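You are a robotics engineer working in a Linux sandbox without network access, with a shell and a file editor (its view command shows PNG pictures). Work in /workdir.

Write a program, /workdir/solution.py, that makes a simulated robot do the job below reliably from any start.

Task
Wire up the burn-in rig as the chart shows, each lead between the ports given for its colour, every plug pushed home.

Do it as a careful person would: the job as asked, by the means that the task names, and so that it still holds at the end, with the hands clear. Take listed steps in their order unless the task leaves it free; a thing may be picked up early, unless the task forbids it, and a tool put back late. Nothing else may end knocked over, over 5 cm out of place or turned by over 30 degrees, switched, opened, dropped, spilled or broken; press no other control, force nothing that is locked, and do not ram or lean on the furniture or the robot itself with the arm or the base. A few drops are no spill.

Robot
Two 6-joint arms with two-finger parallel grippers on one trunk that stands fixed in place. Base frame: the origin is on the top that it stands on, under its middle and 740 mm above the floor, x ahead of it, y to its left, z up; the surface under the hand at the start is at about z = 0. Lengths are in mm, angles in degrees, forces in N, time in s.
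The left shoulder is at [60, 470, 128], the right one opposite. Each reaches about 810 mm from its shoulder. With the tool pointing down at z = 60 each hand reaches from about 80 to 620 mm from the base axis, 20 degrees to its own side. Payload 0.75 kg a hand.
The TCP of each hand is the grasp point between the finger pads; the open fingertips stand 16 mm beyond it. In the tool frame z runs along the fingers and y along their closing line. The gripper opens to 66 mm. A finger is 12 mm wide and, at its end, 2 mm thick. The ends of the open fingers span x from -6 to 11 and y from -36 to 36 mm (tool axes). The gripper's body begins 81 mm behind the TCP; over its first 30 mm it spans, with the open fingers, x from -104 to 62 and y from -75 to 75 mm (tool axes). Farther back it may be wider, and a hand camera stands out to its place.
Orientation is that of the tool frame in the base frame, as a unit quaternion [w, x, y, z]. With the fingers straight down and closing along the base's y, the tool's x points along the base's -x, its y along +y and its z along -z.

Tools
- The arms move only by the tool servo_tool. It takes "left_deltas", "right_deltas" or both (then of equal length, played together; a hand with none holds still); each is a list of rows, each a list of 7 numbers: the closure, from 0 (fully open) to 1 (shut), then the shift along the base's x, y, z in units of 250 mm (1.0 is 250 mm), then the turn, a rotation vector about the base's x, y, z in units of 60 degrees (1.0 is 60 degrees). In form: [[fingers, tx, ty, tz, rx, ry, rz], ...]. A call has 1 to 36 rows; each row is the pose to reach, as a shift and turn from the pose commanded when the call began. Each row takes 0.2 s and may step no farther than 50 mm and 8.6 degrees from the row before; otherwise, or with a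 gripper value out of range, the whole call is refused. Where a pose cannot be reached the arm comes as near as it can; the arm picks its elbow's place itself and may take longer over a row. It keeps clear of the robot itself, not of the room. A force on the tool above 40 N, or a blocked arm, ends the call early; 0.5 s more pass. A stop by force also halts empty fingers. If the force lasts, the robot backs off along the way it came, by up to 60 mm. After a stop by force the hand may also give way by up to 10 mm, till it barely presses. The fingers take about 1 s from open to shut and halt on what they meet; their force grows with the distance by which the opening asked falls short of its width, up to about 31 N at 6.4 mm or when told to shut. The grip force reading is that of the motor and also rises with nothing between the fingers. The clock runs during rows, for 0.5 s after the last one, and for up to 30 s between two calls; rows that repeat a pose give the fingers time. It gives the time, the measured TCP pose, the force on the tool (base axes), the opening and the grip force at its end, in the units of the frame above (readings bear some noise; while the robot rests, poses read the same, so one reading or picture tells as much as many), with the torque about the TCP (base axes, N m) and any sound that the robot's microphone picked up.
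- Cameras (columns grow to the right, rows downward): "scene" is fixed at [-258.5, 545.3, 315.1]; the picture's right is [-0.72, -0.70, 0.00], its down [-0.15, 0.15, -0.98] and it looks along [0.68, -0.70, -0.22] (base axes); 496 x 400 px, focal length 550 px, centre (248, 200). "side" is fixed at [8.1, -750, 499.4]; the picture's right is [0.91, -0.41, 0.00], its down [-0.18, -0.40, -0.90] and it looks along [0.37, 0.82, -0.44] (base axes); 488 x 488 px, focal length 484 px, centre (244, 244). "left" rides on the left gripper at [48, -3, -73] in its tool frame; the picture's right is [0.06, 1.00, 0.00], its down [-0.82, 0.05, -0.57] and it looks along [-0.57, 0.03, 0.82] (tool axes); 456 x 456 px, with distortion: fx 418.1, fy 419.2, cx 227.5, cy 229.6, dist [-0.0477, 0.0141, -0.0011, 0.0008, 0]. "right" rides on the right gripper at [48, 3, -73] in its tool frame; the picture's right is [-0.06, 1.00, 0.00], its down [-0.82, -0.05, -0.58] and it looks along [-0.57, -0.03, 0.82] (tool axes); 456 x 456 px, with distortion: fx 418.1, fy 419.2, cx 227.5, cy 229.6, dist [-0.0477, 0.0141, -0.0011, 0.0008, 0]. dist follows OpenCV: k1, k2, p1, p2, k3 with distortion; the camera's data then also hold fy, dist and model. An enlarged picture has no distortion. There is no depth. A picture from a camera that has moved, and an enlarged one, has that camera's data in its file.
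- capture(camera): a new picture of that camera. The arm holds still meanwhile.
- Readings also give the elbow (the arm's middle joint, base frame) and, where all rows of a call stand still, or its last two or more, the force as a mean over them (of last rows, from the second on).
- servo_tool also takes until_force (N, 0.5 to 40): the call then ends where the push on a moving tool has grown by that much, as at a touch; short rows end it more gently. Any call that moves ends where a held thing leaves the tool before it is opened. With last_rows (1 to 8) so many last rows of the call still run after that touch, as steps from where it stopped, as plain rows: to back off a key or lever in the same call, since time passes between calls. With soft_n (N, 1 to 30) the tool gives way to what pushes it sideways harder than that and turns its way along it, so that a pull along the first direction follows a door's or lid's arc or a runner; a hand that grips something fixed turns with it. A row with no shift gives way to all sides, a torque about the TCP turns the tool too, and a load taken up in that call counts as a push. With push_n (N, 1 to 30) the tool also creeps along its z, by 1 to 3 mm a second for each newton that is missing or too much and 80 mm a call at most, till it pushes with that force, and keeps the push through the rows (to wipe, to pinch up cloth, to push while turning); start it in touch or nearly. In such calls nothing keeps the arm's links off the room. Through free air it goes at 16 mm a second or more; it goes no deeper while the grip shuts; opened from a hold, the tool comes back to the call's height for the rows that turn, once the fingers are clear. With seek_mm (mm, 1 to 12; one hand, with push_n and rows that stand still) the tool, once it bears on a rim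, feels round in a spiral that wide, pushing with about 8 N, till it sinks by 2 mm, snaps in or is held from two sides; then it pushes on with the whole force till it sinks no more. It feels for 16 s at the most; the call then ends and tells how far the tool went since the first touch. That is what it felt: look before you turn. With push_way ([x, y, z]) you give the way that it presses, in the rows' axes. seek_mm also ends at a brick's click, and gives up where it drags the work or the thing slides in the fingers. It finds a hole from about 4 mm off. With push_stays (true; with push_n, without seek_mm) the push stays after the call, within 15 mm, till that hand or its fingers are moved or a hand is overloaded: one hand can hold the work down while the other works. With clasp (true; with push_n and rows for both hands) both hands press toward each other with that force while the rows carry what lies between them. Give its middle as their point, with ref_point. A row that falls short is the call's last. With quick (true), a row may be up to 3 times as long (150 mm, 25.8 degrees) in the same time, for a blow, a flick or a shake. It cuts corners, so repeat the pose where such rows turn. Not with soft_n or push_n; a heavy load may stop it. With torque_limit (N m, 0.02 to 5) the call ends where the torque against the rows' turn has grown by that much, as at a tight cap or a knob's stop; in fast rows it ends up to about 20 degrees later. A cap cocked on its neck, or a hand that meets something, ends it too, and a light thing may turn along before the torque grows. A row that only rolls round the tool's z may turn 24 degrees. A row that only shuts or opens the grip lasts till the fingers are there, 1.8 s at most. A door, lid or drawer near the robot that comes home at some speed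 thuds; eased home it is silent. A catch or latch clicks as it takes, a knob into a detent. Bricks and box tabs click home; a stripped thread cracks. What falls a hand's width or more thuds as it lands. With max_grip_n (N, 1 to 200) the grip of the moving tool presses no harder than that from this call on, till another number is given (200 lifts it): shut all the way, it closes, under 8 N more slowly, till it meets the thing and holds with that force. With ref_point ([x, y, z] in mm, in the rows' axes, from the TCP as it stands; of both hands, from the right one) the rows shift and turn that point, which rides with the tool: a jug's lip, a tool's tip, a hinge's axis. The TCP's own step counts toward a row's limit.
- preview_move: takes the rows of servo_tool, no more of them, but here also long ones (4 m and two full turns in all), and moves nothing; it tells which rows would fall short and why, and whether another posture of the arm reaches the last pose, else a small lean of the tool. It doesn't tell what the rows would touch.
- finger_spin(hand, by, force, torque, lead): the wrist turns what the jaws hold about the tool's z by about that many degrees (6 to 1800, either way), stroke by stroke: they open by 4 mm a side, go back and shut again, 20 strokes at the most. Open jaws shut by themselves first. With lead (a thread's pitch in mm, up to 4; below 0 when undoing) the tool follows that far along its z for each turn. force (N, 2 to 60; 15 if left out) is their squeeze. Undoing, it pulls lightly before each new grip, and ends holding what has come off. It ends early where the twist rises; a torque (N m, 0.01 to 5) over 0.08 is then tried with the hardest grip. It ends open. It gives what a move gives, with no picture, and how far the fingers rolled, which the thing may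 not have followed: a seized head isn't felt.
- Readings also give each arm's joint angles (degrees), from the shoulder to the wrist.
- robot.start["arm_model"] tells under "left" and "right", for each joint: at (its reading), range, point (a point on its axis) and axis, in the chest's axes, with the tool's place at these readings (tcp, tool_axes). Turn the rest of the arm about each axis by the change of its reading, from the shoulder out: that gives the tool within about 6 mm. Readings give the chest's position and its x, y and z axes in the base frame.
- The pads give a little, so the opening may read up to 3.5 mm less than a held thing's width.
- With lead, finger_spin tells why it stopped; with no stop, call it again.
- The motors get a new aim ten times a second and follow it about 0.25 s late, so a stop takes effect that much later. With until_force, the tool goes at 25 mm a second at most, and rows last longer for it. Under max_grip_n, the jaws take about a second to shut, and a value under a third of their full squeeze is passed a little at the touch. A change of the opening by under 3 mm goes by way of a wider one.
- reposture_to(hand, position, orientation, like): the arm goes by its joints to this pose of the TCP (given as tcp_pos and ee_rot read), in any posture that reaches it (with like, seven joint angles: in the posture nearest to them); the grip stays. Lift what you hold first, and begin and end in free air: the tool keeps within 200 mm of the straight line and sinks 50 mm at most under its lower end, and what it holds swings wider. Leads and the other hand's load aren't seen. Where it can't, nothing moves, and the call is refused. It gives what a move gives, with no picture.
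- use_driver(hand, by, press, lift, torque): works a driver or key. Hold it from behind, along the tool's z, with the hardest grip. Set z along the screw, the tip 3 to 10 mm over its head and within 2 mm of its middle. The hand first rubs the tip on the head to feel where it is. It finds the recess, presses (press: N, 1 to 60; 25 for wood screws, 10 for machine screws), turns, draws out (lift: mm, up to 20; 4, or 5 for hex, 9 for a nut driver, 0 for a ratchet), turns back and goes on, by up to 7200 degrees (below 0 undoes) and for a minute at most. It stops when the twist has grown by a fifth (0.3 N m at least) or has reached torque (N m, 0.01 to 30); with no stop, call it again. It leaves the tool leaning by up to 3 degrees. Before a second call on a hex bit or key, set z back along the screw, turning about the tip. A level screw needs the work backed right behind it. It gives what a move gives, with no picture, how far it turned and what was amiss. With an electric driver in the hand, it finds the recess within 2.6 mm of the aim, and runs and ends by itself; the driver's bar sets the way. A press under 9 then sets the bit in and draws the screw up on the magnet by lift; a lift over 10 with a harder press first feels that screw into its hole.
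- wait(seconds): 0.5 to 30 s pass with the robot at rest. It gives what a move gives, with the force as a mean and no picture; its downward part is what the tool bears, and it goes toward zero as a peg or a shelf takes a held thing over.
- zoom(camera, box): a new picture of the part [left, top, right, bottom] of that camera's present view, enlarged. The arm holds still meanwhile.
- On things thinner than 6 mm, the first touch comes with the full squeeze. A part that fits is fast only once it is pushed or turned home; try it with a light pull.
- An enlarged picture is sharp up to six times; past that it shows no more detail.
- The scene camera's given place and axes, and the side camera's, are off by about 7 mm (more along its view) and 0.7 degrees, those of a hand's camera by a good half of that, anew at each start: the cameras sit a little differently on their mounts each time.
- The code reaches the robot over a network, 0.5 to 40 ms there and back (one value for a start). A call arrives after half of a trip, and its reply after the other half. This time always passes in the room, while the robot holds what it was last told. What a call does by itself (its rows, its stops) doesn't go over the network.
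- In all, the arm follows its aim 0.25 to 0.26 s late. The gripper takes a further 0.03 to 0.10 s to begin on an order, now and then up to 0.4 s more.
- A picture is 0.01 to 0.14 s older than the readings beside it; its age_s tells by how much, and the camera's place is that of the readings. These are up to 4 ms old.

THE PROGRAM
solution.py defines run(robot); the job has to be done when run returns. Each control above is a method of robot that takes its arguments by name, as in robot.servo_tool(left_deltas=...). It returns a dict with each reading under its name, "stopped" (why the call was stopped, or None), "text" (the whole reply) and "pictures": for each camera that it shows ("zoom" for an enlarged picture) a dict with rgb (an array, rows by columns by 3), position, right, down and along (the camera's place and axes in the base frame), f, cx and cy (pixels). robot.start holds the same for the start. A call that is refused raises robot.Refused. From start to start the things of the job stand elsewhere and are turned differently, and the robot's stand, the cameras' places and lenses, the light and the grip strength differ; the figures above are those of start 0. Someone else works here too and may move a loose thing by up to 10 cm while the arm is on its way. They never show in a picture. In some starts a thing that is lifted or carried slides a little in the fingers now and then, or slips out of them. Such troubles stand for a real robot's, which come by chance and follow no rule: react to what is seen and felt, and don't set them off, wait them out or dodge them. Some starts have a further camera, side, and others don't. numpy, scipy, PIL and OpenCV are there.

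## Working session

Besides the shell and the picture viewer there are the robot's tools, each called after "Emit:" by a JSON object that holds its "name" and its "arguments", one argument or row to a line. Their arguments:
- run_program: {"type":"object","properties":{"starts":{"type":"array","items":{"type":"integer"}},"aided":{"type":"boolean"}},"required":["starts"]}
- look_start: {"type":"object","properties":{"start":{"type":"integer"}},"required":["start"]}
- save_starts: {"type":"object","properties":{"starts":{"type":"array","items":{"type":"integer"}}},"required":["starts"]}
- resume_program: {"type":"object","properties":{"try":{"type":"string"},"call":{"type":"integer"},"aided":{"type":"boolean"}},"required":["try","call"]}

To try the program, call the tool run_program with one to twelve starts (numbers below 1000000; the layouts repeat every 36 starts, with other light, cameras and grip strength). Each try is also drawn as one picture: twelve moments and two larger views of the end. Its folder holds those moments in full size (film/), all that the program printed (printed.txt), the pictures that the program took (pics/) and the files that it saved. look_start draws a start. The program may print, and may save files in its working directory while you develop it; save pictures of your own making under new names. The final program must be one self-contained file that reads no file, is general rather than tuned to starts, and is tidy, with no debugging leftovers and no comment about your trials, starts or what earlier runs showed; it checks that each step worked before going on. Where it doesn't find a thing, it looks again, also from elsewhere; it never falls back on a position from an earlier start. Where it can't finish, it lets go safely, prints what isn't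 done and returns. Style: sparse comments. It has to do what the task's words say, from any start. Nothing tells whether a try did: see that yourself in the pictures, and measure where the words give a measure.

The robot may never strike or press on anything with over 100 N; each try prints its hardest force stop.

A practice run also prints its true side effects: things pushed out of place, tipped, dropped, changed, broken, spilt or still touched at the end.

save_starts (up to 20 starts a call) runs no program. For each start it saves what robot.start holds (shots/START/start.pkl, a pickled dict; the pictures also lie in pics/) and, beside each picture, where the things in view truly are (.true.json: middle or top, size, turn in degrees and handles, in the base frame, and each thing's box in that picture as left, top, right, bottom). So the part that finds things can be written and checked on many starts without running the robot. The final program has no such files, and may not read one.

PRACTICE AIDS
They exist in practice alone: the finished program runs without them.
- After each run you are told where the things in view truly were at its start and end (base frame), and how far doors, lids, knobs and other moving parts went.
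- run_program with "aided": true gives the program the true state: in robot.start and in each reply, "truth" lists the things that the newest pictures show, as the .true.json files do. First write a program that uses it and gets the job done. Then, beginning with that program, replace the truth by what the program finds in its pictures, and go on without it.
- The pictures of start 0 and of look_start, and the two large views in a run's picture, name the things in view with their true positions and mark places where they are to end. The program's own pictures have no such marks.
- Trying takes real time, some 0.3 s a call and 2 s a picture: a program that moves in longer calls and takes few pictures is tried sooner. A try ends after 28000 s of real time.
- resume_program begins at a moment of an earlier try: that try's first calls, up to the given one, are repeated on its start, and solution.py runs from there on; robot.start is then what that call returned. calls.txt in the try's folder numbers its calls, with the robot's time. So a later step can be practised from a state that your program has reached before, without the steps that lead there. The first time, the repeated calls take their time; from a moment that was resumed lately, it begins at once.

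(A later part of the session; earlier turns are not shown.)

```bash
cd /workdir; cat src/a_head.py src/b_view.py src/c_arm.py
```

```text
"""Wire up the burn-in rig.

All places are in the rig's frame: x into its front face, y to the left, z up from the bench, in mm and degrees.
Each arm calibrates itself against the rig's ports and lettering.
"""
from contextlib import suppress
from copy import copy
from functools import cached_property, lru_cache
from itertools import combinations, permutations, product

import cv2
import numpy as np
from scipy import ndimage
from scipy.linalg import block_diag
from scipy.optimize import least_squares
from scipy.sparse import coo_matrix
from scipy.sparse.csgraph import connected_components, dijkstra
from scipy.spatial import KDTree
from scipy.spatial.transform import Rotation

CHART = {
    'black': ('SUPPLY OUT', 'HUB DC'),
    'red': ('HUB 1', 'DOCK A IN'),
    'yellow': ('HUB 2', 'DOCK B IN'),
    'blue': ('HUB 3', 'LOGGER USB'),
    'green': ('LOGGER A', 'DOCK A SENSE'),
    'white': ('LOGGER B', 'DOCK B SENSE'),
}
# port: kind, y, and the width, y and z of its label
PORTS = {
    'SUPPLY OUT': ('dc', 252.9, 14.3, 253.0, 38.0),
    'HUB DC': ('dc', 194.0, 9.2, 193.9, 38.07),
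    'HUB 1': ('usb-a', 152.0, 2.8, 152.45, 38.0),
    'HUB 2': ('usb-a', 110.0, 3.9, 110.15, 38.13),
    'HUB 3': ('usb-a', 68.0, 3.9, 68.15, 37.97),
    'DOCK A IN': ('usb-c', 16.0, 6.9, 15.9, 38.03),
    'DOCK A SENSE': ('jack', -26.1, 22.6, -26.3, 38.04),
    'DOCK B IN': ('usb-c', -76.2, 6.9, -76.3, 38.03),
    'DOCK B SENSE': ('jack', -118.3, 22.6, -118.5, 38.04),
    'LOGGER USB': ('usb-c', -171.4, 14.0, -171.5, 38.1),
    'LOGGER A': ('jack', -213.5, 5.0, -213.55, 37.92),
    'LOGGER B': ('jack', -255.55, 4.2, -255.6, 38.0),
}
PORT_Z, RIG_TOP, CARRY_Z = 24.0, 46.1, 65.0
HOLES = {'dc': (6.3, 6.3), 'usb-a': (13.0, 5.3), 'usb-c': (9.4, 3.7), 'jack': (4.4, 4.4)}
# plug: length, width, height and corner radius of its body, length of its metal tip
PLUGS = {'dc': (28, 12, 11, 3.8, 10), 'usb-a': (30, 17, 10, 2.1, 9), 'usb-c': (26, 13, 9, 2.25, 6.5),
         'jack': (27, 11, 10, 3.5, 14)}
# length of the boot behind a plug; radius and length of a cable
BOOT, CABLE, LEAD = 12.0, 1.75, 370.0
# box: grey of its case, grey of its print
SHADES = {'SUPPLY': (30, 140), 'HUB': (90, 15), 'DOCK A': (135, 15), 'DOCK B': (135, 15), 'LOGGER': (40, 140)}
# lettering on the lids: box, text, x, y, width, height
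LIDS = [
    ('SUPPLY', 'SUPPLY', 10.3, 252.35, 46.5, 8.3), ('SUPPLY', '12V 3A', 26.3, 252.95, 22, 5),
    ('HUB', 'HUB', 10.3, 130.85, 25.5, 8.2), ('HUB', 'PELWISKET', 58.6, 130.7, 38.5, 5),
    ('DOCK A', 'DOCK', 10.35, -0.1, 35.5, 8.2), ('DOCK A', 'A', 10.55, -23.55, 7.6, 8.2),
    ('DOCK B', 'DOCK', 10.4, -92.25, 35.5, 8.2), ('DOCK B', 'B', 10.35, -115.9, 7, 8.2),
    ('LOGGER', 'LOGGER', 10.4, -213.9, 51, 8.3),
]
COLOURS = list(CHART)
X, Y, Z = np.eye(3)
# openings of the fingers: the widest, and one that holds a plug hard but cannot crush a cable
GAP, HOLD = 66.0, 2.2
# the edge of a fingertip in the hand's frame, and how fast the finger widens and thickens from there
TIP_Z, TIP_FRONT, TIP_BACK = 16.0, -1.8, 8.7
WIDENING, THICKENING = 0.19, 0.47


class Trouble(Exception):
    """A step did not work out."""


class Unseen(Trouble):
    """A plug is not to be seen where it should be."""


def turn(v):
    return cv2.Rodrigues(np.radians(np.asarray(v, float)))[0]


def turn_of(R):
    return np.degrees(Rotation.from_matrix(R).as_rotvec())


def norm(v):
    return np.linalg.norm(v, axis=-1)


def unit(v):
    return v / np.maximum(norm(v), 1e-9)[..., None]


def pose(p=(0, 0, 0), R=np.eye(3)):
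    T = np.eye(4)
    T[:3, :3], T[:3, 3] = R, p
    return T


def inverse(T):
    return pose(-T[:3, :3].T @ T[:3, 3], T[:3, :3].T)


def carry(T, P):
    return np.asarray(P, float) @ T[:3, :3].T + T[:3, 3]


def moved(T, d):
    return pose(T[:3, 3] + d[:3], turn(d[3:]) @ T[:3, :3] if len(d) > 3 else T[:3, :3])


def between(A, B):
    return np.r_[B[:3, 3] - A[:3, 3], turn_of(B[:3, :3] @ A[:3, :3].T)]


def attitude(tilt, yaw=0.0):
    """The hand pointing down, its fingers swung forward by tilt."""
    return turn(Z * yaw) @ turn(Y * (180 - tilt))


def wrap(angle):
    return (angle + 180) % 360 - 180


def peak(a, b, c):
    return 0.5 * (a - c) / np.minimum(a - 2 * b + c, -1e-9)


def ramp(x, low, high):
    return np.clip((x - low) / (high - low), 0, 1)


def lattice(*axes):
    return np.stack(np.meshgrid(*axes, indexing='ij'), -1).astype(float)


MAT = lattice(np.arange(-300, -25, 4), np.arange(-400, 270, 4), [0]).reshape(-1, 3)


def socket(port):
    return pose([0, PORTS[port][1], PORT_Z])


class View:
    """A picture with the pose T of its camera."""

    def __init__(self, picture):
        self.rgb = picture['rgb'].astype(np.float32)
        self.grey = cv2.GaussianBlur(self.rgb[..., :2].mean(2), (0, 0), 0.6)
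        self.size = np.array(self.grey.shape[::-1])
        self.f = np.array([picture['f'], picture.get('fy', picture['f'])])
        self.c = np.array([picture['cx'], picture['cy']]) - 0.5
        self.dist = np.array(picture.get('dist', np.zeros(5)), float)
        axes = np.array([picture['right'], picture['down'], picture['along']]).T
        self.reported = pose(picture['position'], Rotation.from_matrix(axes).as_matrix())
        self.T = self.reported
        self.fingers = self.hidden = np.zeros(self.grey.shape, bool)

    def px(self, P, T=None):
        T = self.T if T is None else T
        c = (np.asarray(P, float) - T[:3, 3]) @ T[:3, :3]
        z = np.maximum(c[..., 2], 1)
        x, y = np.clip(c[..., 0] / z, -2, 2), np.clip(c[..., 1] / z, -2, 2)
        k1, k2, p1, p2 = self.dist[:4]
        r = x * x + y * y
        g = 1 + k1 * r + k2 * r * r + 2 * (p1 * y + p2 * x)
        return np.stack([x * g + p2 * r, y * g + p1 * r], -1) * self.f + self.c

    def shows(self, uv):
        k = np.rint(uv).astype(int)
        inside = ((k >= 1) & (k < self.size - 1)).all(-1)
        k = np.clip(k, 0, self.size - 1)
        return inside & ~self.hidden[k[..., 1], k[..., 0]]

    def merit(self, P):
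        """How well it shows some points on the bench: the nearer and the steeper, the better."""
        ray = self.T[:3, 3] - P
        return self.shows(self.px(P)) * 300 * ray[..., 2] / norm(ray) ** 2

    def covered(self, P, margin=0):
        """The pixels behind the convex hull of some points."""
        mask = np.zeros(self.grey.shape, np.uint8)
        hull = cv2.convexHull(np.rint(self.px(P)).astype(np.int32))
        cv2.fillConvexPoly(mask, hull, 1)
        cv2.polylines(mask, [hull], True, 1, 1 + 2 * int(margin))
        return mask > 0

    def finger(self, side, gap, margin=0):
        points = [[x, side * (gap / 2 + y), TIP_Z - d] for d in (0, 70) for y in (0, 0.4 + THICKENING * d)
                  for x in (TIP_FRONT - WIDENING * d, TIP_BACK + WIDENING * d)]
        return self.covered(carry(self.hand, points), margin)

    def hide_fingers(self, gap):
        self.fingers = self.hidden = self.finger(-1, gap, 5) | self.finger(1, gap, 5)

    def hide_only_pads(self, gap):
        pads = [lattice((-25, TIP_BACK + 1), side * (gap / 2 + np.array([0.6, 2])), (0, TIP_Z)) for side in (-1, 1)]
        self.hidden = np.any([self.covered(carry(self.hand, pad.reshape(-1, 3))) for pad in pads], 0)

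    def without(self, plugs):
        """The same picture with these plugs blanked out."""
        view = copy(self)
        view.hidden = np.any([self.hidden, *(self.covered(plug.skin, 1) for plug in plugs)], 0)
        return view

    @cached_property
    def balanced(self):
        """The picture in units of the mat's grey."""
        uv = self.px(MAT)
        uv = uv[self.shows(uv) & (sample(self.fingers.astype(np.float32), uv) == 0)]
        seen = sample(self.rgb, uv) if len(uv) > 30 else self.rgb[~self.fingers]
        grey = seen[np.ptp(seen, axis=1) <= np.percentile(np.ptp(seen, axis=1), 70)]
        return self.rgb / np.maximum(np.percentile(grey, 60, axis=0), 10).astype(np.float32)

    @cached_property
    def paints(self):
        """For each lead, how much each pixel looks like it."""
        image = cv2.GaussianBlur(self.balanced, (0, 0), 0.7)
        r, g, b = cv2.split(image)
        top, low = image.max(2), image.min(2)
        tint = (top - low) / (top + 0.3)
        mat = ((tint < 0.1) & (abs(g - 1) < 0.4) & ~self.hidden).astype(np.float32)
        light = (cv2.blur(g * mat, (91, 91)) + 0.02) / (cv2.blur(mat, (91, 91)) + 0.02)

        def over(p, q):
            return (p - q) / (p + q + 0.3)

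        black, shiny = (ramp(top / light, *limits) * ramp(tint, 0.3, 0.2) * ~self.fingers
                        for limits in ((0.6, 0.4), (0.76, 0.62)))
        return {'black': np.maximum(black, shiny * cv2.morphologyEx(black, cv2.MORPH_CLOSE, np.ones((19, 19)))),
                'red': ramp(over(r, g), 0.17, 0.35) * ramp(over(r, g) - over(g, b), -0.05, 0.1),
                'yellow': ramp(over(g, b), 0.23, 0.43) * ramp(over(r, g), -0.08, 0),
                'blue': ramp(over(b, g), 0.08, 0.24),
                'green': ramp(over(g, np.maximum(r, b)), 0.05, 0.2),
                'white': ramp(low / light, 1.15, 1.45) * ramp(tint, 0.27, 0.19)}

    @cached_property
    def bare(self):
        """How much each pixel shows no lead at all."""
        return 1 - np.max(list(self.paints.values()), 0)

    @cached_property
    def contrasts(self):
        """For each lead, a picture that falls off at the outline of its plugs."""
        return {**self.paints, 'black': -np.log(cv2.GaussianBlur(self.grey, (0, 0), 0.8) + 8),
                'white': 1.5 * cv2.GaussianBlur(self.balanced.min(2), (0, 0), 0.8)}


def sample(image, uv):
    uv = np.asarray(uv, np.float32)
    flat = uv.reshape(-1, 2)
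    sheet = np.resize(flat, (len(flat) // 1000 + 1, 1000, 2))
    values = cv2.remap(image, sheet, None, cv2.INTER_LINEAR, borderMode=cv2.BORDER_REPLICATE)
    return values.reshape(-1, *image.shape[2:])[:len(flat)].reshape(uv.shape[:-1] + image.shape[2:])


class Mark:
    """A flat pattern at a known place on the rig."""

    def __init__(self, name, place, down, size, art, ground, margin):
        self.name, self.place, self.axes = name, np.array(place, float), np.array([-Y, down])
        self.size, self.art = np.array(size, float), art.astype(np.float32)
        self.ground, self.margin = ground, margin

    def template(self, scale, blur=0.9):
        n = 2 * np.ceil((self.size / 2 + self.margin) * scale).astype(int) + 1
        shape = np.array(self.art.shape[::-1])
        k = self.size * scale * 3 / shape
        art = cv2.GaussianBlur(self.art, (0, 0), max(0.3, 0.4 / k[0]), sigmaY=max(0.3, 0.4 / k[1]))
        shift = (n * 3 - 1) / 2 - k * (shape - 1) / 2
        art = cv2.warpAffine(art, np.c_[np.diag(k), shift], tuple(n * 3), borderValue=self.ground)
        return cv2.GaussianBlur(cv2.resize(art, tuple(n), interpolation=cv2.INTER_AREA), (0, 0), blur)

    def find(self, view, reach):
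        """Its pixel and how well it matches there, within reach pixels of where it is expected."""
        at = view.px(self.place)
        scale = norm(view.px(self.place + self.axes) - at)
        if not view.shows(at) or (scale * self.size).min() < 2.5 or (scale * self.size).max() > 400:
            return None, 0.0
        template = self.template(scale)
        n = np.array(template.shape[::-1]) // 2 + reach
        grid = np.dstack(np.meshgrid(np.arange(-n[0], n[0] + 1), np.arange(-n[1], n[1] + 1))) / scale
        score = cv2.matchTemplate(sample(view.grey, view.px(self.place + grid @ self.axes)), template,
                                  cv2.TM_CCOEFF_NORMED)
        j, i = np.unravel_index(score.argmax(), score.shape)
        if min(i, j) == 0 or max(i, j) == 2 * reach:
            return None, 0.0
        shift = (np.array([i + peak(*score[j, i - 1:i + 2]), j + peak(*score[j - 1:j + 2, i])]) - reach) / scale
        corners = shift + (self.size / 2 + self.margin) * [[1, 1], [1, -1], [-1, 1], [-1, -1]]
        if not view.shows(view.px(self.place + corners @ self.axes)).all():
            return None, 0.0
        return view.px(self.place + shift @ self.axes), float(score[j, i])


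def lettering(text, case, ink):
    sheet = np.zeros((200, 130 * len(text) + 60), np.uint8)
    cv2.putText(sheet, text, (30, 150), cv2.FONT_HERSHEY_SIMPLEX, 5, 255, 24)
    x, y, w, h = cv2.boundingRect(sheet)
    return case + (ink - case) * (sheet[y:y + h, x:x + w] / 255)


def rig_marks():
    marks = []
    for port, (kind, y, width, label_y, label_z) in PORTS.items():
        box, text = port.rsplit(' ', 1)
        case, ink = SHADES[box]
        w, h = HOLES[kind]
        a, b = np.meshgrid(*(np.linspace(-1, 1, 160) * (s / 2 + 0.6) for s in (w, h)))
        out = np.hypot(a, b) - w / 2 if w == h else np.maximum(abs(a) - w / 2, abs(b) - h / 2)
        art = np.where(out < 0, 12, np.where(out < 0.61, 95, case))
        marks.append(Mark(port, (0, y, PORT_Z), -Z, (w + 1.2, h + 1.2), art, case, 2.0))
        marks.append(Mark(port + ' label', (0.37, label_y, label_z), -Z, (width, 6.1),
                          lettering(text, case, ink), case, 2.0))
    for box, text, x, y, w, h in LIDS:
        marks.append(Mark('lid', (x, y, RIG_TOP), -X, (w, h), lettering(text, *SHADES[box]), SHADES[box][0], 2.5))
    marks.append(Mark('display', (47.8, -213.6, RIG_TOP), -X, (92, 30), np.zeros((60, 184)), 1, 5.0))
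    return marks


MARKS = rig_marks()


def locate(view, reaches):
    """Fit the camera's pose to the marks. Gives the marks that agree and the information matrix of the fit."""
    slack = np.array([20, 20, 20, 5, 5, 5.0])
    for reach in reaches:
        found = [(m, *m.find(view, reach)) for m in MARKS]
        found = [(m, uv) for m, uv, score in found if score > 0.7]
        if len(found) < 4:
            return [], None
        places, pixels = np.array([m.place for m, _ in found]), np.array([uv for _, uv in found])

        def misfit(d):
            return np.r_[(view.px(places, moved(view.T, d)) - pixels).ravel(), d / slack]

        fit = least_squares(misfit, np.zeros(6), loss='soft_l1', max_nfev=25)
        fit = least_squares(misfit, fit.x, loss='cauchy', f_scale=0.5, max_nfev=25)
        view.T = moved(view.T, fit.x)
    good = norm(view.px(places) - pixels) < 1.2
    at = view.px(places[good])
    J = np.array([(view.px(places[good], moved(view.T, d)) - at).ravel() for d in np.eye(6) * 0.01]) / 0.01
    return [m for (m, _), ok in zip(found, good) if ok], J @ J.T / 0.15 ** 2 + np.diag(slack ** -2)


def search_rig(view):
    """Find the rig by the names on its lids, with nothing known but the camera's reported pose."""
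    guesses = []
    across, ahead = np.meshgrid(240 - np.arange(481.0), 180 - np.arange(361.0))
    grain = np.random.default_rng(0).random(across.shape, np.float32) * 3
    eye, along = view.reported[:3, 3], view.reported[:3, 2]
    middle = eye + along * (RIG_TOP - eye[2]) / min(along[2], -0.3)
    for yaw in range(-20, 21, 5):
        R = turn(Z * yaw)
        plane = middle + np.dstack([ahead, across, 0 * across]) @ R.T
< truncated lines 355-411 >
..., lattice([82], (-30, 0, 30), [-80])[0, :, 0]])


def skyline(P):
    """How high the rig, the units on its docks and the chart behind it stand under some points."""
    x, y = P[..., 0], P[..., 1]
    return np.maximum(np.select([x > 16, x > -3], [64, RIG_TOP + 1]) * (abs(y) < 295), (x - 95) * 4)


def headroom(T, gap, margin=8):
    """How far a hand at this pose is above the bench and the rig; its body and camera keep a margin."""
    fingers, bulk = carry(T, finger_points(gap, range(0, 90, 6))), carry(T, BULK)
    plugs = 30 * (bulk[:, 0] > -50)
    return min((fingers[:, 2] - skyline(fingers)).min(), (bulk[:, 2] - np.maximum(skyline(bulk), plugs)).min() - margin)


class Arm:
    """One arm: its kinematics, its calibration against the rig, and moves that allow for joint friction."""

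    JOINTS = [0, 1, 3, 4, 5, 6]
    # spread of the unknowns: base pose, camera mount, joint zeros, joint gains
    SPREAD = np.r_[300, 300, 6, 0.5, 0.5, 15, 3, 3, 3, 0.4, 0.4, 0.4, 1, 0.7, 0.7, 2, 2, 2, [0.005] * 6]
    # why the arm trails its command: offset of the commanded pose, joint friction, sag, and a rest that drifts
    LAG = np.r_[[0] * 6, 0.17, 0.97, 0.46, 0.19, 0.24, 0.26, 0.28, 0.13, 0.3, [0] * 6]
    LAG_SPREAD = np.r_[2, 2, 3, 1.2, 1, 0.3, 0.04, 0.15, 0.08, 0.05, 0.06, 0.05, 0.05, 0.05, 0.3, [0.05] * 6]
    STIFFNESS = np.array([1.7, 4.5, 4.5, 2, 3, 2])

    def __init__(self, robot, side):
        self.robot, self.side, self.sign = robot, side, 1 if side == 'left' else -1
        start = robot.start
        model = start['arm_model'][side]
        chest = pose(start['chest position'], np.array(start['chest axes']).T)
        self.home = np.array(model['at'])[self.JOINTS]
        self.limits = np.array(model['range'])[self.JOINTS]
        self.points = carry(chest, model['point'])[self.JOINTS]
        axes = np.array(model['axis'])[self.JOINTS] @ chest[:3, :3].T
        self.axes = axes / norm(axes)[:, None]
        self.tool = pose(carry(chest, model['tcp']),
                         Rotation.from_matrix(chest[:3, :3] @ np.array(model['tool_axes']).T).as_matrix())
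        self.opening, self.heard = GAP, set()
        self.read(start)
        self.command = moved(self.reported, 8 * Z)
        self.lag, self.lag_spread = self.LAG.copy(), np.diag(self.LAG_SPREAD ** 2)
        self.mount = inverse(self.reported) @ View(start['pictures'][side]).reported
        self.camera_in_hand = self.mount
        self.fixes, self.x = [], np.zeros(len(self.SPREAD))

    def chain(self, q):
        """The TCP's pose in the base frame and its Jacobian."""
        T, axes, points = np.eye(4), [], []
        for axis, point, angle in zip(self.axes, self.points, q - self.home):
            axes.append(T[:3, :3] @ axis)
            points.append(carry(T, point))
            R = turn(axis * angle)
            T = T @ pose(point - R @ point, R)
        T = T @ self.tool
        return T, np.r_[np.radians(np.cross(axes, T[:3, 3] - points)).T, np.transpose(axes)]

    def camera(self, q):
        """The camera's calibrated pose, with its Jacobians for the joints and for the calibration."""
        x, q0 = self.x, q - self.home
        T, J = self.chain(q + x[12:18] + x[18:] * q0)
        B = turn(x[3:6])
        T = pose(x[:3], B) @ T
        C = T @ moved(self.mount, x[6:12])
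        spin = B @ J[3:]
        J = np.r_[B @ J[:3] + np.radians(np.cross(spin.T, C[:3, 3] - T[:3, 3])).T, spin]
        base = np.eye(6)
        base[:3, 3:] = np.radians(np.cross(np.eye(3), C[:3, 3] - x[:3])).T
        return C, J, np.c_[base, np.kron(np.eye(2), T[:3, :3]), J, J * q0]

    def hand_at(self, q):
        C, J, _ = self.camera(q)
        H = C @ inverse(self.camera_in_hand)
        return H, np.r_[J[:3] + np.radians(np.cross(J[3:].T, H[:3, 3] - C[:3, 3])).T, J[3:]]

    @property
    def base(self):
        return pose(self.x[:3], turn(self.x[3:6]))

    @property
    def hand(self):
        return self.hand_at(self.q)[0]

    def solve(self, T, q, model=None):
        """Joint angles near q for a pose, and what is left of the distance."""
        q, weight = np.array(q, float), np.array([1, 1, 1, 4, 4, 4.0])
        for _ in range(30):
            now, J = (model or self.hand_at)(q)
            miss, J = between(now, T) * weight, J * weight[:, None]
            if norm(miss) < 0.005:
                break
            step = np.linalg.solve(J.T @ J + 1e-3 * np.eye(6), J.T @ miss)
            q += step * min(1, 20 / abs(step).max())
        return q, norm(miss)

    def posture(self, T, elbow=36):
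        """Joint angles for a pose, or None if it is not comfortably within reach."""
        wrist = carry(inverse(self.base) @ T @ inverse(self.tool), self.points[4])
        if norm(wrist - self.points[1]) > 615 or norm(wrist[:2]) < 115 or carry(inverse(self.base), T[:3, 3])[0] < 120:
            return None
        facing = np.degrees(np.arctan2(-T[0, 1], T[1, 1]))
        q, miss = self.solve(T, [50, 15, 95, 0, 70, 50 + self.sign * facing])
        q[5] = wrap(q[5])
        inside = (q > self.limits[:, 0] + 5).all() and (q < self.limits[:, 1] - 5).all()
        return q if miss < 0.1 and inside and elbow < q[2] < 150 and q[4] > 15 and abs(q[3]) < 100 else None

    def reaches(self, *poses):
        return all(self.posture(T) is not None for T in poses)

    def read(self, reply):
        self.reply = reply
        w, *v = reply[self.side + '_ee_rot']
        self.reported = pose(reply[self.side + '_tcp_pos'], Rotation.from_quat([*v, w]).as_matrix())
        self.q = self.solve(self.reported, np.array(reply[self.side + '_joint angles'])[self.JOINTS], self.chain)[0]
        self.gap = reply[self.side + '_finger_gap']
        self.listen(reply)

    def listen(self, reply):
        """A plug snaps as it goes home and pops as it comes out."""
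        for line in reply.get('text', '').splitlines():
            self.heard |= {sound for sound in ('snap', 'pop') if line.startswith('heard') and sound in line}
        return reply

    def calibrate(self, view, information):
        spread = np.linalg.inv(information) + np.diag([0.2, 0.2, 0.2, 0.05, 0.05, 0.05]) ** 2
        if not self.fixes:
            base = view.T @ inverse(view.reported)
            self.x[:6] = between(np.eye(4), base)
        self.fixes.append((view.q, view.T, np.linalg.cholesky(np.linalg.inv(spread)).T))
        for _ in range(4 if len(self.fixes) < 6 else 1):
            H, g = np.diag(self.SPREAD ** -2), -self.x / self.SPREAD ** 2
            for q, T, W in self.fixes[-80:]:
                C, _, G = self.camera(q)
                A, r = W @ G, W @ between(C, T)
                weight = 1 / (1 + r @ r / 60) if len(self.fixes) > 8 else 1
                H, g = H + weight * A.T @ A, g + weight * A.T @ r
            self.x = self.x + np.linalg.solve(H, g)

    def view(self, picture):
        view = View(picture)
        view.q = self.solve(view.reported @ inverse(self.mount), self.q, self.chain)[0]
        view.T = self.camera(view.q)[0]
        view.hand = view.T @ inverse(self.camera_in_hand)
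        view.hide_fingers(self.gap)
        return view

    def look(self, picture=None):
        """A picture from the hand's camera, which also refines the calibration where it shows the rig."""
        view = self.view(picture or self.listen(self.robot.capture(camera=self.side))['pictures'][self.side])
        if self.fixes:
            view.marks, information = locate(view, (30, 5, 3) if len(self.fixes) < 5 else (6, 3))
        else:
            view.marks, information = search_rig(view)
        if len(view.marks) >= 5:
            self.calibrate(view, information)
        view.T = self.camera(view.q)[0]
        view.hand = view.T @ inverse(self.camera_in_hand)
        return view

    def vantage(self, place, distance, lean, yaw):
        """The pose of the hand whose camera sees a place from this direction, or None if it cannot go there."""
        R = attitude(lean - 27, yaw)
        T = pose(place - distance * attitude(lean, yaw)[:, 2] - R @ self.camera_in_hand[:3, 3], R)
        return T if headroom(T, GAP) > 30 and self.reaches(T) else None

    def find_fingers(self, views):
        """Place the camera on the hand by the open fingertips in its pictures."""
        pixels = finger_corners(views)
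        tips = np.array([[x, y, TIP_Z] for y in (-GAP / 2, GAP / 2) for x in (TIP_FRONT, TIP_BACK)])
        guess = moved(self.mount, np.r_[0, 0, 0, self.x[9:12]])
        fit = least_squares(lambda d: np.r_[(views[0].px(tips, moved(guess, d)) - pixels).ravel() / 0.5,
                                            d / [6, 6, 6, 0.3, 0.3, 0.3]], np.zeros(6))
        if abs(fit.fun).max() > 4:
            return False
        self.camera_in_hand = moved(guess, fit.x)
        return True

    def send(self, poses):
        """Command poses one after the other, in steps that the servo allows."""
        rows = []
        for A, B in zip([self.command, *poses], poses):
            d = between(A, B)
            n = 1 + int(max(norm(d[:3]) / 49, norm(d[3:]) / 8.2))
            rows += [between(self.command, moved(A, d * k / n)) for k in range(1, n + 1)]
        rows = np.array(rows[:36])
        deltas = np.insert(rows / [250, 250, 250, 60, 60, 60], 0, max(1 - self.opening / GAP, 0), axis=1)
        self.read(self.robot.servo_tool(**{self.side + '_deltas': deltas.tolist()}))
        self.command = moved(self.command, rows[-1])
        if self.reply['stopped']:
            self.command = self.aim(self.q, np.zeros(6))
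            self.lag_spread[:6, :6] += np.diag([10, 10, 10, 2, 2, 2]) ** 2

    def lag_terms(self, q, way):
        T, J = self.chain(q)
        lever = np.degrees(J[2] - 100 * np.radians(np.cross(J[3:].T, T[:3, 2])[:, 2])) / 100
        return np.c_[-np.linalg.pinv(J) @ block_diag(np.eye(3), T[:3, :3]), np.diag(way),
                     np.diag(lever)[:, [1, 2, 4]], np.eye(6)]

    def aim(self, q, way):
        """The pose to command for the joints to come to rest at q, sliding in the given ways."""
        return self.chain(q + self.lag_terms(q, way) @ self.lag)[0]

    def short_of(self, q):
        return norm((self.hand_at(q)[0] - self.hand)[:3, 3])

    def follow(self, path, hold, touch):
        """Run through joint angles, and learn from where the arm ends up, unless a miss of touch mm tells of contact."""
        steps = np.diff([self.q, *path], axis=0)
        ways = np.tanh(steps / 0.03)
        aims = [self.aim(q, way) for q, way in zip(path, ways)]
        self.send(aims + aims[-1:] * hold)
        if self.reply['stopped'] or self.short_of(path[-1]) >= touch:
            return
        P, H, miss = self.lag_spread, self.lag_terms(path[-1], ways[-1]), path[-1] - self.q
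        kept = np.r_[[1] * 15, [np.exp(-0.05 - abs(steps.sum(0)).max() / 20)] * 6]
        P = P * np.outer(kept, kept) + np.diag((1 - kept ** 2) * 0.12 ** 2)
        miss, self.lag = miss + H @ (self.lag * (1 - kept)), self.lag * kept
        noise = 0.1 + min(0.15, 0.05 * abs(steps[-1]).max()) + self.LAG[6:12] * np.exp(-abs(steps[-2:].sum(0)) / 0.08)
        S = H @ P @ H.T + np.diag(noise ** 2)
        if miss @ np.linalg.solve(S, miss) > 60:
            P[:6, :6] += np.diag([10, 10, 10, 2, 2, 2]) ** 2
            S = H @ P @ H.T + np.diag(noise ** 2)
        gain = np.linalg.solve(S, H @ P).T
        self.lag, self.lag_spread = self.lag + gain @ miss, P - gain @ H @ P
        self.command = pose(self.command[:3, 3] + self.lag[:3], self.command[:3, :3] @ turn(self.lag[3:6]))
        self.lag[:6] = 0

    def line(self, A, B, q, speed):
        d = between(A, B)
        n = int(np.ceil(max(norm(d[:3]) / (0.2 * speed), norm(d[3:]) / 6, 0.5)))
        path = []
        for k in range(1, n + 1):
            q, miss = self.solve(moved(A, d * k / n), q)
            if miss > 0.5:
                raise Trouble('out of reach')
            path.append(q)
        return path

    def play(self, path, hold=0, touch=np.inf):
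        for k in range(0, len(path), 30):
            self.follow(np.array(path[k:k + 30]), hold if k + 30 >= len(path) else 0, touch)
            if self.reply['stopped']:
                raise Trouble(f'the {self.side} arm was stopped: {self.reply["stopped"]}')
        if self.short_of(path[-1]) > 30:
            raise Trouble(f'the {self.side} arm fell short')

    def move(self, *poses, speed=150, hold=0, touch=np.inf):
        """Go in straight lines through poses of the hand."""
        path = [self.q]
        for A, B in zip([self.hand, *poses], poses):
            path += self.line(A, B, path[-1], speed)
        self.play(path[1:], hold, touch)

    def travel(self, T, speed=190, above=45):
        """Go to a pose by the joints, well above the bench and the rig on the way."""
        goal = self.posture(T, elbow=25)
        if goal is None:
            raise Trouble('out of reach')
        shares = np.linspace(0, 1, 25)
        path = self.q + (goal - self.q) * shares[:, None]
        poses = [self.hand_at(q)[0] for q in path]
        room = np.array([headroom(P, max(self.gap, self.opening), -20) for P in poses])
        wanted = np.minimum(above, np.minimum(room[0] + 150 * shares, room[-1] + 150 * (1 - shares)))
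        lifts = (np.maximum(wanted - room, 0)[:, None] - 200 * abs(shares - shares[:, None])).max(0)
        path = [self.q, *(self.solve(moved(P, Z * up), q)[0] for P, q, up in zip(poses, path, lifts)), goal]
        poses = [self.hand_at(q)[0] for q in path]
        steps = np.array([between(A, B) for A, B in zip(poses, poses[1:])])
        times = np.r_[0, np.cumsum(np.max([norm(steps[:, :3]) / (0.2 * speed), norm(steps[:, 3:]) / 6,
                                           abs(np.diff(path, axis=0)).max(1) / 12], 0) + 1e-6)]
        ticks = np.cumsum([0.5, *[1] * int(times[-1]), 0.5, 0.2])
        self.play(np.transpose([np.interp(ticks / ticks[-1] * times[-1], times, q) for q in np.transpose(path)]), hold=1)

    def arrive(self, T, way, run=4.0):
        """Come to a pose with a short run-up along way, so that every joint slides in from a known side."""
        q = self.solve(T, self.q)[0]
        d = q - self.solve(moved(T, -run * way), q)[0]
        d = np.sign(d) * np.maximum(abs(d), [0.2, 0.35, 0.35, 0.4, 0.4, 0.4])
        lead_in = self.line(self.hand, self.hand_at(q - 1.15 * d)[0], self.q, 50)
        self.play([*lead_in, *(q - d * np.array([1.15, 0.55, 0.2, 0])[:, None])])
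        return between(self.hand, T)

    def press(self, T, force):
        """Aim at a pose and lean on whatever is in the way with a further force."""
        q = self.solve(T, self.q)[0]
        give = np.degrees(self.hand_at(q)[1][:3]).T @ force / 1000 / self.STIFFNESS
        way = np.tanh((q - self.solve(moved(T, -unit(force)), q)[0]) / 0.03)
        goal = between(self.command, self.aim(q + give, way))
        self.send([moved(self.command, goal * share) for share in (0.35, 0.7, 1, 1)])

    def grip(self, opening):
        self.opening = opening
        self.send([self.command])
```

```bash
cd /workdir; sed -n 208,260p src/b_view.py; sed -n 1,20p src/c_arm.py; cat src/d_plug.py src/e_clutter.py
```

```text
    middle = eye + along * (RIG_TOP - eye[2]) / min(along[2], -0.3)
    for yaw in range(-20, 21, 5):
        R = turn(Z * yaw)
        plane = middle + np.dstack([ahead, across, 0 * across]) @ R.T
        image = sample(view.grey, view.px(plane, view.reported)) + grain
        for mark in MARKS:
            if mark.name == 'lid' and mark.size[0] > 25 and mark.size[1] > 6:
                template = mark.template(np.ones(2))
                score = cv2.matchTemplate(image, template, cv2.TM_CCOEFF_NORMED)
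                j, i = np.unravel_index(score.argmax(), score.shape)
                place = plane[j + template.shape[0] // 2, i + template.shape[1] // 2]
                guesses.append((score[j, i], pose(place - R @ mark.place, R)))
    fits = []
    for _, rig in sorted(guesses, key=lambda g: -g[0])[:4]:
        view.T = inverse(rig) @ view.reported
        fits.append((*locate(view, (12, 4, 3)), view.T))
    marks, information, view.T = max(fits, key=lambda f: len(f[0]))
    return marks, information


def edge_line(grey, a, b, outward):
    """The straight dark-to-light edge near the stretch from a to b."""
    normal = (b - a)[::-1] * [1, -1] / norm(b - a)
    normal *= np.sign(normal @ outward)
    steps = np.arange(-5, 5.01, 0.25)
    points = a + (b - a) * np.linspace(0.15, 0.85, 16)[:, None]
    rise = np.gradient(sample(grey, points[:, None] + steps[:, None] * normal), axis=1)
    weight = np.maximum(rise - 0.4 * rise.max(1, keepdims=True), 0) + 1e-9
    points = points + ((weight * steps).sum(1) / weight.sum(1))[:, None] * normal
    dx, dy, x, y = cv2.fitLine(points.astype(np.float32), cv2.DIST_HUBER, 0, 0.01, 0.01).ravel()
    return np.cross([x, y, 1], [dx, dy, 0])


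def finger_corners(views):
    """Pixels of the front and back corner of each open fingertip: what stays dark from view to view."""
    view, corners = views[-1], []
    grey = cv2.GaussianBlur(np.percentile([v.rgb.max(2) for v in views], 55, axis=0), (0, 0), 0.7)
    padded = np.pad(np.log(grey + 10), 100, 'edge')
    for inward in (1, -1):
        tip = view.px(carry(view.hand, [[x, -inward * GAP / 2, TIP_Z] for x in (TIP_FRONT, TIP_BACK)]))
        i, j = np.rint(tip.mean(0)).astype(int)
        shape = 1 - view.finger(-inward, GAP)[j - 36:j + 36, i - 30:i + 30].astype(np.float32)
        score = cv2.matchTemplate(padded[j + 4:j + 196, i + 10:i + 190], shape, cv2.TM_CCOEFF_NORMED)
        front, back = tip + cv2.minMaxLoc(score)[3] - 60
        for _ in range(2):
            end = edge_line(grey, back, front, [inward, 0])
            points = np.cross(end, [edge_line(grey, front, front + [-9 * inward, 23], [inward, 0]),
                                    edge_line(grey, back + [-5 * inward, 2], back + [-35 * inward, 12], [0, -1])])
            front, back = points[:, :2] / (points[:, 2:] + 1e-12)
        corners += [front, back]
    return np.array(corners)


def finger_points(gap, depths):
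    """Points along the outer edges of both fingers, in the hand's frame."""
    return np.array([[x, side * (gap / 2 + THICKENING * d), TIP_Z - d] for side in (-1, 1) for d in depths
                     for x in (TIP_FRONT - WIDENING * d, TIP_BACK + WIDENING * d)])


BULK = np.vstack([lattice((-104, -50, 0, 62), (-75, -25, 25, 75), (-81, -111)).reshape(-1, 3),
                  lattice([66], (-30, 0, 30), [-60])[0, :, 0], lattice([82], (-30, 0, 30), [-80])[0, :, 0]])


def skyline(P):
    """How high the rig, the units on its docks and the chart behind it stand under some points."""
    x, y = P[..., 0], P[..., 1]
    return np.maximum(np.select([x > 16, x > -3], [64, RIG_TOP + 1]) * (abs(y) < 295), (x - 95) * 4)


def headroom(T, gap, margin=8):
    """How far a hand at this pose is above the bench and the rig; its body and camera keep a margin."""
    fingers, bulk = carry(T, finger_points(gap, range(0, 90, 6))), carry(T, BULK)
    plugs = 30 * (bulk[:, 0] > -50)
class Plug:
    """A plug at pose T: origin where the metal tip leaves the body, x along the tip, y across the wide side."""

    def __init__(self, colour, kind, T):
        self.colour, self.kind, self.T = colour, kind, T
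        self.length, self.width, self.height, self.radius, self.tip = PLUGS[kind]
        self.core = np.array([self.length, self.width, self.height]) / 2 - self.radius
        self.centre = -X * self.length / 2
        self.middle, self.tail = carry(T, [self.centre, -X * (self.length + BOOT)])
        self.spine = carry(T, np.linspace(0, -self.length, 4)[:, None] * X)[:, :2]
        self.yaw = np.degrees(np.arctan2(T[1, 0], T[0, 0]))
        self.on_edge = 'usb' in kind and abs(T[2, 1]) > 0.7
        self.breadth = self.height if self.on_edge else self.width
        self.match, self.fill, self.port = 0.0, 0.0, None

    def at(self, T):
        return Plug(self.colour, self.kind, T)

    def lying(self, tail, heading):
        R = turn(Z * np.degrees(np.arctan2(heading[1], heading[0])))
        return self.at(pose([*tail, self.height / 2] + R[:, 0] * (self.length + BOOT), R))

    def shifted(self, d):
        """Its pose after a small move about its middle, in its own axes."""
        R = turn(d[3:])
        return self.T @ pose(d[:3] + self.centre - R @ self.centre, R)

    @cached_property
    def skin(self):
        """Points all over its body and boot."""
        P = lattice(np.linspace(-1, 1, 13), *[np.linspace(-1, 1, 5)] * 2).reshape(-1, 3)
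        P = P[abs(P).max(1) == 1] * (self.core + self.radius)
        inner = P.clip(-self.core, self.core)
        boot = lattice(-self.length - np.arange(2, BOOT + 1, 2), (-2, 2), (-2, 2)).reshape(-1, 3)
        return carry(self.T, np.vstack([self.centre + inner + self.radius * unit(P - inner), boot]))

    def boot_radius(self, x):
        return np.interp(x + self.length, [-BOOT, 0], [2.2, 3.2])

    def clearance(self, P):
        """Distance of points in its own frame from its body and boot."""
        out = abs(P - self.centre) - self.core
        body = norm(np.maximum(out, 0)) + np.minimum(out.max(-1), 0) - self.radius
        x = np.clip(P[..., 0], -self.length - BOOT, -self.length)
        return np.minimum(body, norm(P - x[..., None] * X) - self.boot_radius(x))

    def outline(self, eye, step):
        """Points and normals of its outline as seen from eye, all in its own frame."""
        corners = self.centre + self.core * lattice(*[(-1, 1)] * 3).reshape(8, 3)
        along = unit(self.centre - eye)
        flat = (corners - eye) / ((corners - eye) @ along)[:, None] @ np.linalg.svd([along])[2][1:].T
        a = corners[cv2.convexHull(flat.astype(np.float32), returnPoints=False).ravel()]
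        b = np.roll(a, -1, 0)
        n = unit(np.cross(a - eye, b - eye))
        n *= np.sign(((a - self.centre) * n).sum(1, keepdims=True))
        points, normals = [a], [unit(n + np.roll(n, 1, 0))]
        for k, count in enumerate(np.ceil(norm(b - a) / step).astype(int)):
            points.append(a[k] + (b[k] - a[k]) * (np.arange(count)[:, None] + 0.5) / count)
            normals.append(np.tile(n[k], (count, 1)))
        normals = np.vstack(normals)
        points = np.vstack(points) + self.radius * normals
        x = np.arange(-self.length - BOOT + 1, -self.length - 1, step)[:, None]
        for side in unit(np.cross([X, -X], eye)):
            points = np.vstack([points, x * X + self.boot_radius(x) * side])
            normals = np.vstack([normals, 0 * x + side])
        rays = (points + normals)[:, None] + unit(points - eye)[:, None] * np.arange(-21, 22, 3)[:, None]
        free = self.clearance(rays).min(1) > 0.5
        return points[free], normals[free]

    def edges(self, view, reach):
        """Outline points and normals, where the picture shows them within reach mm, and mm per pixel across."""
        P, N = self.outline(carry(inverse(self.T), view.T[:3, 3]), 1.2)
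        uv = view.px(carry(self.T, P))
        n = view.px(carry(self.T, P + N)) - uv
        shown = view.shows(uv + n) & view.shows(uv - n)
        P, N, uv, n = P[shown], N[shown], uv[shown], n[shown]
        steps = np.linspace(-reach, reach, 41)
        fall = -np.gradient(sample(view.contrasts[self.colour], uv[:, None] + steps[:, None] * n[:, None]), steps, axis=1)
        k = (fall * (1 - 0.5 * (steps / reach) ** 2)).argmax(1).clip(1, 39)
        before, top, after = (fall[np.arange(len(k)), k + i] for i in (-1, 0, 1))
        uv = uv + n * (steps[k] + peak(before, top, after).clip(-1, 1) * reach / 20)[:, None]
        return P, N, uv, n / norm(n)[:, None] ** 2 * ramp(top, 0.08, 0.4)[:, None]

    def fitted(self, views, spread, reaches=(3.5, 2, 1.2)):
        """The plug moved, by about spread at most, to where its outline meets the edges in the views."""
        d, plug = np.zeros(6), self
        for reach in reaches:
            edges = [plug.edges(view, reach) for view in views]

            def misses(d):
                T = self.shifted(d)
                return np.concatenate([((v.px(carry(T, P)) - uv) * n).sum(1) for v, (P, _, uv, n) in zip(views, edges)])

            miss = misses(d)
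            J = np.array([misses(d + e) - miss for e in np.eye(6) * 0.05]).T / 0.05
            prior = np.diag((0.5 / np.array(spread)) ** 2)
            for scale in reach * np.array([0.6, 0.4, 0.3, 0.2, 0.2, 0.2]):
                W = J.T / (1 + (miss / scale) ** 2)
                step = -np.linalg.solve(W @ J + prior, W @ miss + prior @ d)
                d, miss = d + step, miss + J @ step
            plug = self.at(self.shifted(d))
        sharp, weight = np.hstack([[norm(n) > 0, 1 + 2.5 * abs(N[:, 0])] for _, N, _, n in edges])
        plug.match = (sharp * weight) @ (abs(miss) < 0.5) / max(weight.sum(), 50)
        plug.fill = plug.filled(views)
        return plug

    def filled(self, views):
        """How well its body and its boot show in its colour, where nothing else is in front."""
        body = self.centre + self.core * lattice(np.linspace(-1, 1, 9), *[(-1, 0, 1)] * 2).reshape(-1, 3)
        boot = -X * np.arange(self.length + 2, self.length + BOOT + 4)[:, None]
        shares = []
        for P in (carry(self.T, body), carry(self.T, boot)):
            own, bare, shown = sum(np.array([sample(v.paints[self.colour], v.px(P)), sample(v.bare, v.px(P)),
                                             np.ones(len(P))]) @ v.shows(v.px(P)) for v in views)
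            shares.append((own / max(own + bare, 0.7 * shown, 0.7 * len(P)), 1 - bare / max(shown, 1)))
        return min(shares[0][0], 1.3 * shares[1][1])

    @property
    def score(self):
        return self.match * self.fill - 0.06 * abs(self.T[2, 1]) * ('usb' in self.kind)


def seated_in(port):
    plug = Plug(next(c for c in COLOURS if port in CHART[c]), PORTS[port][0], socket(port))
    plug.port = port
    return plug


def spot(views, colour, kind, place, roll, lift):
    """The best match for a plug near a place, lift mm above the bench, and how good it is."""
    plug = Plug(colour, kind, np.eye(4))
    z = abs(turn(X * roll)[2]) @ plug.core + plug.radius
    grid = lattice(np.arange(-plug.length - BOOT, 5, 2), np.arange(-16, 16.1, 1.6), [0]).reshape(-1, 3)
    turns = np.array([turn(Z * yaw) for yaw in range(0, 360, 12)])
    shifts = lattice(*[np.arange(-10, 11, 2.5)] * 2, [z + lift]).reshape(-1, 3) + [*place[:2], 0]
    cells = (grid - plug.centre) @ turns.transpose(0, 2, 1)
    cells = (cells[:, None, :, :2] + (shifts[:, None, :2] - place[:2]) + 48)[..., ::-1].astype(np.float32)
    score = weight = 0
    for view in views:
        uv = view.px(lattice(*[np.arange(-48, 49)] * 2, [z + lift])[:, :, 0] + [*place[:2], 0])
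        shown = view.shows(uv)
        seen = shown[34:63, 34:63].mean()
        if seen < 0.5:
            continue
        rays = (view.T[:3, 3] - shifts.mean(0)) @ turns
        rays = grid[:, None] + (rays / rays[:, 2:])[:, None, None] * np.linspace(-z + 1.5, z - 1.5, 3)[:, None]
        gap = plug.clearance(rays @ turn(X * roll)).min(-1)
        inside, around = ramp(gap, 0.5, -1) * np.where(grid[:, 0] < -plug.length - 2, 2, 1), ramp(gap, 0, 1.5) * (gap < 4)
        own, bare = (sample(sample(image, uv) * shown, cells) for image in (view.paints[colour], view.bare))
        score = score + ((own - bare) @ inside[..., None] - own @ around[..., None])[..., 0] / inside.sum(1).mean()
        weight += seen
    if not weight:
        return plug, 0.0
    k, j = np.unravel_index(score.argmax(), score.shape)
    return plug.at(pose(shifts[j] - turns[k] @ plug.centre, turns[k] @ turn(X * roll))), score[k, j] / weight


def blobs(views, colour, middle, reach):
    """Places on the bench where the views show a lump of this colour."""
    grid = lattice(np.arange(max(middle[0] - reach, -420), min(middle[0] + reach, -8), 1.5),
                   np.arange(middle[1] - reach, middle[1] + reach, 1.5), [5])[:, :, 0]
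    total = count = 0
    for view in views:
        uv = view.px(grid)
        shown = view.shows(uv) * ramp(unit(view.T[:3, 3] - grid)[..., 2], 0.4, 0.6)
        total, count = total + sample(view.paints[colour], uv) * shown, count + shown
    paint = total / np.maximum(count, 0.8)
    lumps = cv2.GaussianBlur(paint, (0, 0), 3.5) - cv2.GaussianBlur(paint, (0, 0), 12)
    tops = (lumps == ndimage.maximum_filter(lumps, 13)) & (lumps > 0.26)
    return grid[tops][np.argsort(-lumps[tops])][:6]


def best_views(views, place):
    around = place + lattice((-15, 15), (-15, 15), [0])
    return sorted(views, key=lambda view: -view.merit(around).mean())[:3]


def refitted(views, plug):
    return plug.fitted(best_views(views, plug.middle), [5, 5, 2, 8, 4, 10])


def candidates(views, colour, kinds, middle, reach, known):
    """Batches of plugs that the views may show: those known, those lying at a lump of the colour, those propped up."""
    yield [refitted(views, plug) for plug in known if plug.kind in kinds]
    askew = (0, 45, 90, 135)
    for (lift, rolls), place in product([(0, (0, 90)), (3, askew), (11, askew)], blobs(views, colour, middle, reach)):
        spots = [spot(best_views(views, place), colour, kind, place, roll, lift)
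                 for kind in set(kinds) for roll in (rolls if 'usb' in kind else [0])]
        yield [refitted(views, plug) for plug, score in spots if score > 0.3]


def find_plugs(views, colour, kinds, middle, reach, known):
    """The likeliest plugs of this colour and these kinds within reach of a place."""
    plugs, rest, kinds = [], views, list(kinds)
    while kinds:
        found = []
        for batch in candidates(rest, colour, kinds, middle, reach, known):
            found += [p for p in batch if p.score > 0.3 and all(norm(p.middle - q.middle) > 9 for q in plugs)]
            if any(plug.score > 0.78 for plug in found):
                break
        if not found:
            break
        plugs.append(max(found, key=lambda p: p.score))
        kinds.remove(plugs[-1].kind)
        rest = [view.without(plugs) for view in views]
    if len(plugs) == 2 and norm(plugs[0].middle - plugs[1].middle) < 40:
        plugs[0] = refitted([view.without(plugs[1:]) for view in views], plugs[0])
    return plugs


def cable_points(views, colour, grid, pixels, plugs):
    """The points of the grid that lie in the middle of a cable of this colour in the views."""
    values = []
    for view, uv in zip(views, pixels):
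        scale = norm(view.T[:3, 3] - grid.mean(0)) / view.f[0]
        others = np.max([p for c, p in view.paints.items() if c != colour], 0) > 0.5
        blind = view.hidden.copy()
        blind[[0, -1]] = blind[:, [0, -1]] = True
        for plug in plugs:
            if plug.colour == colour:
                blind |= view.covered(plug.skin, 1.2 / scale)
        own = (view.paints[colour] > 0.5) & ~blind & ~others
        inside, outside = (cv2.distanceTransform(m.astype(np.uint8), cv2.DIST_L2, 5) * scale for m in (own, ~own))
        blind |= cv2.dilate((inside > 5).astype(np.uint8), np.ones([int(11 / scale)] * 2)) > 0
        value = np.clip(cv2.GaussianBlur(np.minimum(inside - outside, 1.8), (0, 0), 0.8) + 0.3, -4, 2)
        values.append(sample(np.where(blind, 0, np.where(others, np.maximum(value, -0.3), value)), uv))
    values = np.array(values)
    kept = np.flatnonzero((values.sum(0) > 2.4 + 0.2 * len(views)) & ((values > 1.2).sum(0) >= 2))
    score, votes = values[:, kept].sum(0), values[:, kept] > 0.5
    wins = np.zeros(len(kept))
    for view, uv, vote in zip(views, pixels, votes):
        best = np.zeros(view.grey.shape, np.float32)
        at = tuple(np.rint(uv[kept][vote]).astype(int).T[::-1])
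        np.maximum.at(best, at, score[vote])
        wins[vote] += score[vote] > 0.87 * cv2.dilate(best, np.ones((5, 5)))[at]
    points = grid[kept[wins >= np.maximum(2, votes.sum(0) - 1)]]
    tree = KDTree(points)
    count, pieces = connected_components(tree.sparse_distance_matrix(tree, 3))
    spans = np.array([norm(np.ptp(points[pieces == k], axis=0)) for k in range(count)])
    return points[spans[pieces] > 9]


def above(T):
    """Where a hand comes down from to this pose."""
    return moved(T, -24 * T[:3, 2] + 12 * Z)


class Grasp:
    """Where the hand goes to take hold of something, how wide it opens, and how much speaks against it.

    The fingers come down run mm ahead of the place and slide to it; they draw what they hold back before they lift it.
    """

    def __init__(self, place, yaw, tilt, low=1.0, gap=25.0, run=0, firm=True):
        R = attitude(tilt, yaw)
        pad = np.array([*place[:2], low + (TIP_BACK - TIP_FRONT) / 2 * abs(R[2, 0])])
        self.T = pose(pad - R @ [(TIP_FRONT + TIP_BACK) / 2, 0, TIP_Z], R)
        self.yaw, self.tilt, self.low, self.gap, self.run = yaw, tilt, low, gap, run
        self.firm, self.back, self.harm, self.cost = firm, 0, 0, 0

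    def hindrance(self, points, radii, weights):
        """For each point, how badly the fingers would meet it: from brushing it aside to catching it."""
        x, y, z = ((points - self.T[:3, 3]) @ self.T[:3, :3]).T
        depth = np.maximum(TIP_Z - z, 0)
        beside = np.maximum(TIP_FRONT - x, x - TIP_BACK) - WIDENING * depth
        met = ramp(np.maximum(beside - 0.7, z - TIP_Z) - radii, 0.5, -1.2)
        out = abs(y) - self.gap / 2
        caught = ramp(out + 2 * (radii == 0), 1.8, 0)
        return met * (weights * ramp(out - THICKENING * depth - radii, 1.5, -2) + 5 * caught)


class Clutter:
    """What lies around a place: points along the cables' middles, and the plugs."""

    def __init__(self, views, middle, plugs, reach=70):
        self.plugs = plugs
        grid = lattice(np.arange(middle[0] - reach, min(middle[0] + reach, -12)),
                       np.arange(middle[1] - reach, middle[1] + reach), np.arange(CABLE, 34)).reshape(-1, 3)
        pixels = [view.px(grid).astype(np.float32) for view in views]
        cables = [cable_points(views, colour, grid, pixels, plugs) for colour in COLOURS]
        colours, points = np.repeat(COLOURS, [len(c) for c in cables]), np.vstack(cables)
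        real = np.ones(len(points), bool)
        for plug in plugs:
            local = carry(inverse(plug.T), points)
            real &= plug.clearance(local) > np.where(colours == plug.colour, 1.4, 0.3)
            metal = norm(np.maximum(abs(local - X * plug.tip / 2) - np.r_[plug.tip, HOLES[plug.kind]] / 2, 0))
            real &= ~np.isin(colours, ['black', 'white']) | (metal > 0.5)
        self.colours, self.points = colours[real], points[real]

    def obstacles(self, plug):
        """The points near a plug that are not its own, their radii, and how bad it is to brush them."""
        local = carry(inverse(plug.T), self.points)
        behind = -local[:, 0] - plug.length
        own = (self.colours == plug.colour) & (behind > -1) & (abs(local[:, 1]) < 5 + 0.25 * behind)
        parts = [(self.points[~own], CABLE, 0.8)]
        parts += [(p.skin, *((1, 12) if p.port else (0, 1.5))) for p in self.plugs if p is not plug]
        table = np.vstack([np.c_[points, np.tile(rest, (len(points), 1))] for points, *rest in parts])
        table = table[abs((table[:, :3] - plug.middle) @ turn(Z * plug.yaw)[:, 1]) < 36]
        return table[:, :3], table[:, 3], table[:, 4]

    def grasps(self, plug):
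        """Ways to take the plug, the best first: firmly by its body or, just to shift it, by its boot or from on top."""
        points, radii, weights = self.obstacles(plug)
        width, height = plug.breadth, plug.width + plug.height - plug.breadth
        ahead, across, _ = axes = turn(Z * plug.yaw).T
        x, y, z = axes @ (points - plug.T[:3, 3]).T
        on_top = (abs(y) < width / 2 + 1) & (x < plug.tip + 1) & (z > 1.5)
        solid = radii < CABLE
        low = solid | (points[:, 2] < plug.middle[2] - 0.5)
        tilts, boot = (3, 10) if plug.on_edge else (25, 15, 32, 3), -plug.length / 2 - 9
        spots = [*product((0, -5, 5), (0, 1.8, 3.3), [0]), *product([0], [0], (-45, -35, -26, -18, 18, 26, 35))]
        found = []

        def rate(grasp, stages, cost):
            harm = np.max([count * grasp.hindrance(points - at * ahead, radii, weights) for at, count in stages], 0)
            grasp.harm = np.sort(np.r_[0, 0, 0, harm])[-3:].mean()
            grasp.cost = grasp.harm + cost + 0.012 * abs(grasp.tilt - tilts[0])
            found.append(grasp)

        for tilt, flip, (along, high, run), *sides in product(tilts, (0, 180), [*spots, (boot, 0, 0)], *[(6, 4, 2.5, 1)] * 2):
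            place = carry(plug.T, plug.centre + along * X) + across * (sides[0] - sides[1]) / 2
            grasp = Grasp(place, plug.yaw + flip, tilt, max(place[2] - height / 2 - 0.5, 0) + 0.8 + high,
                          (width if along > boot else 5) + sum(sides), run, firm=along > boot)
            stages = [(run, 1), *((run * share, low) for share in (0, 0.33, 0.67) if run)]
            if grasp.firm and (run < 0 or (on_top & (x > along - plug.length / 2)).any() or plug.T[0, 3] > -plug.tip):
                grasp.back = plug.length / 2 - along + plug.tip + 4
                stages += [(-grasp.back * share, solid) for share in (0.5, 1)]
            rate(grasp, stages, flip / 120 + 0.06 * abs(along) + (0.12 + 0.008 * tilt) * high + 0.6 * (run != 0)
                 + 0.035 * sum((6 - side) ** 2 for side in sides) + (abs(run) + grasp.back) / 80)
        for tilt, yaw, along in product((25, 15, 32, 3, -12), range(-80, 81, 20), (0, -8, 8)):
            place = carry(plug.T, plug.centre + along * X)
            rate(Grasp(place, yaw, tilt, place[2] + height / 2, HOLD, firm=False), [(0, 1)], 2.2 + 0.06 * abs(along))
        return sorted(found, key=lambda g: g.cost)
```

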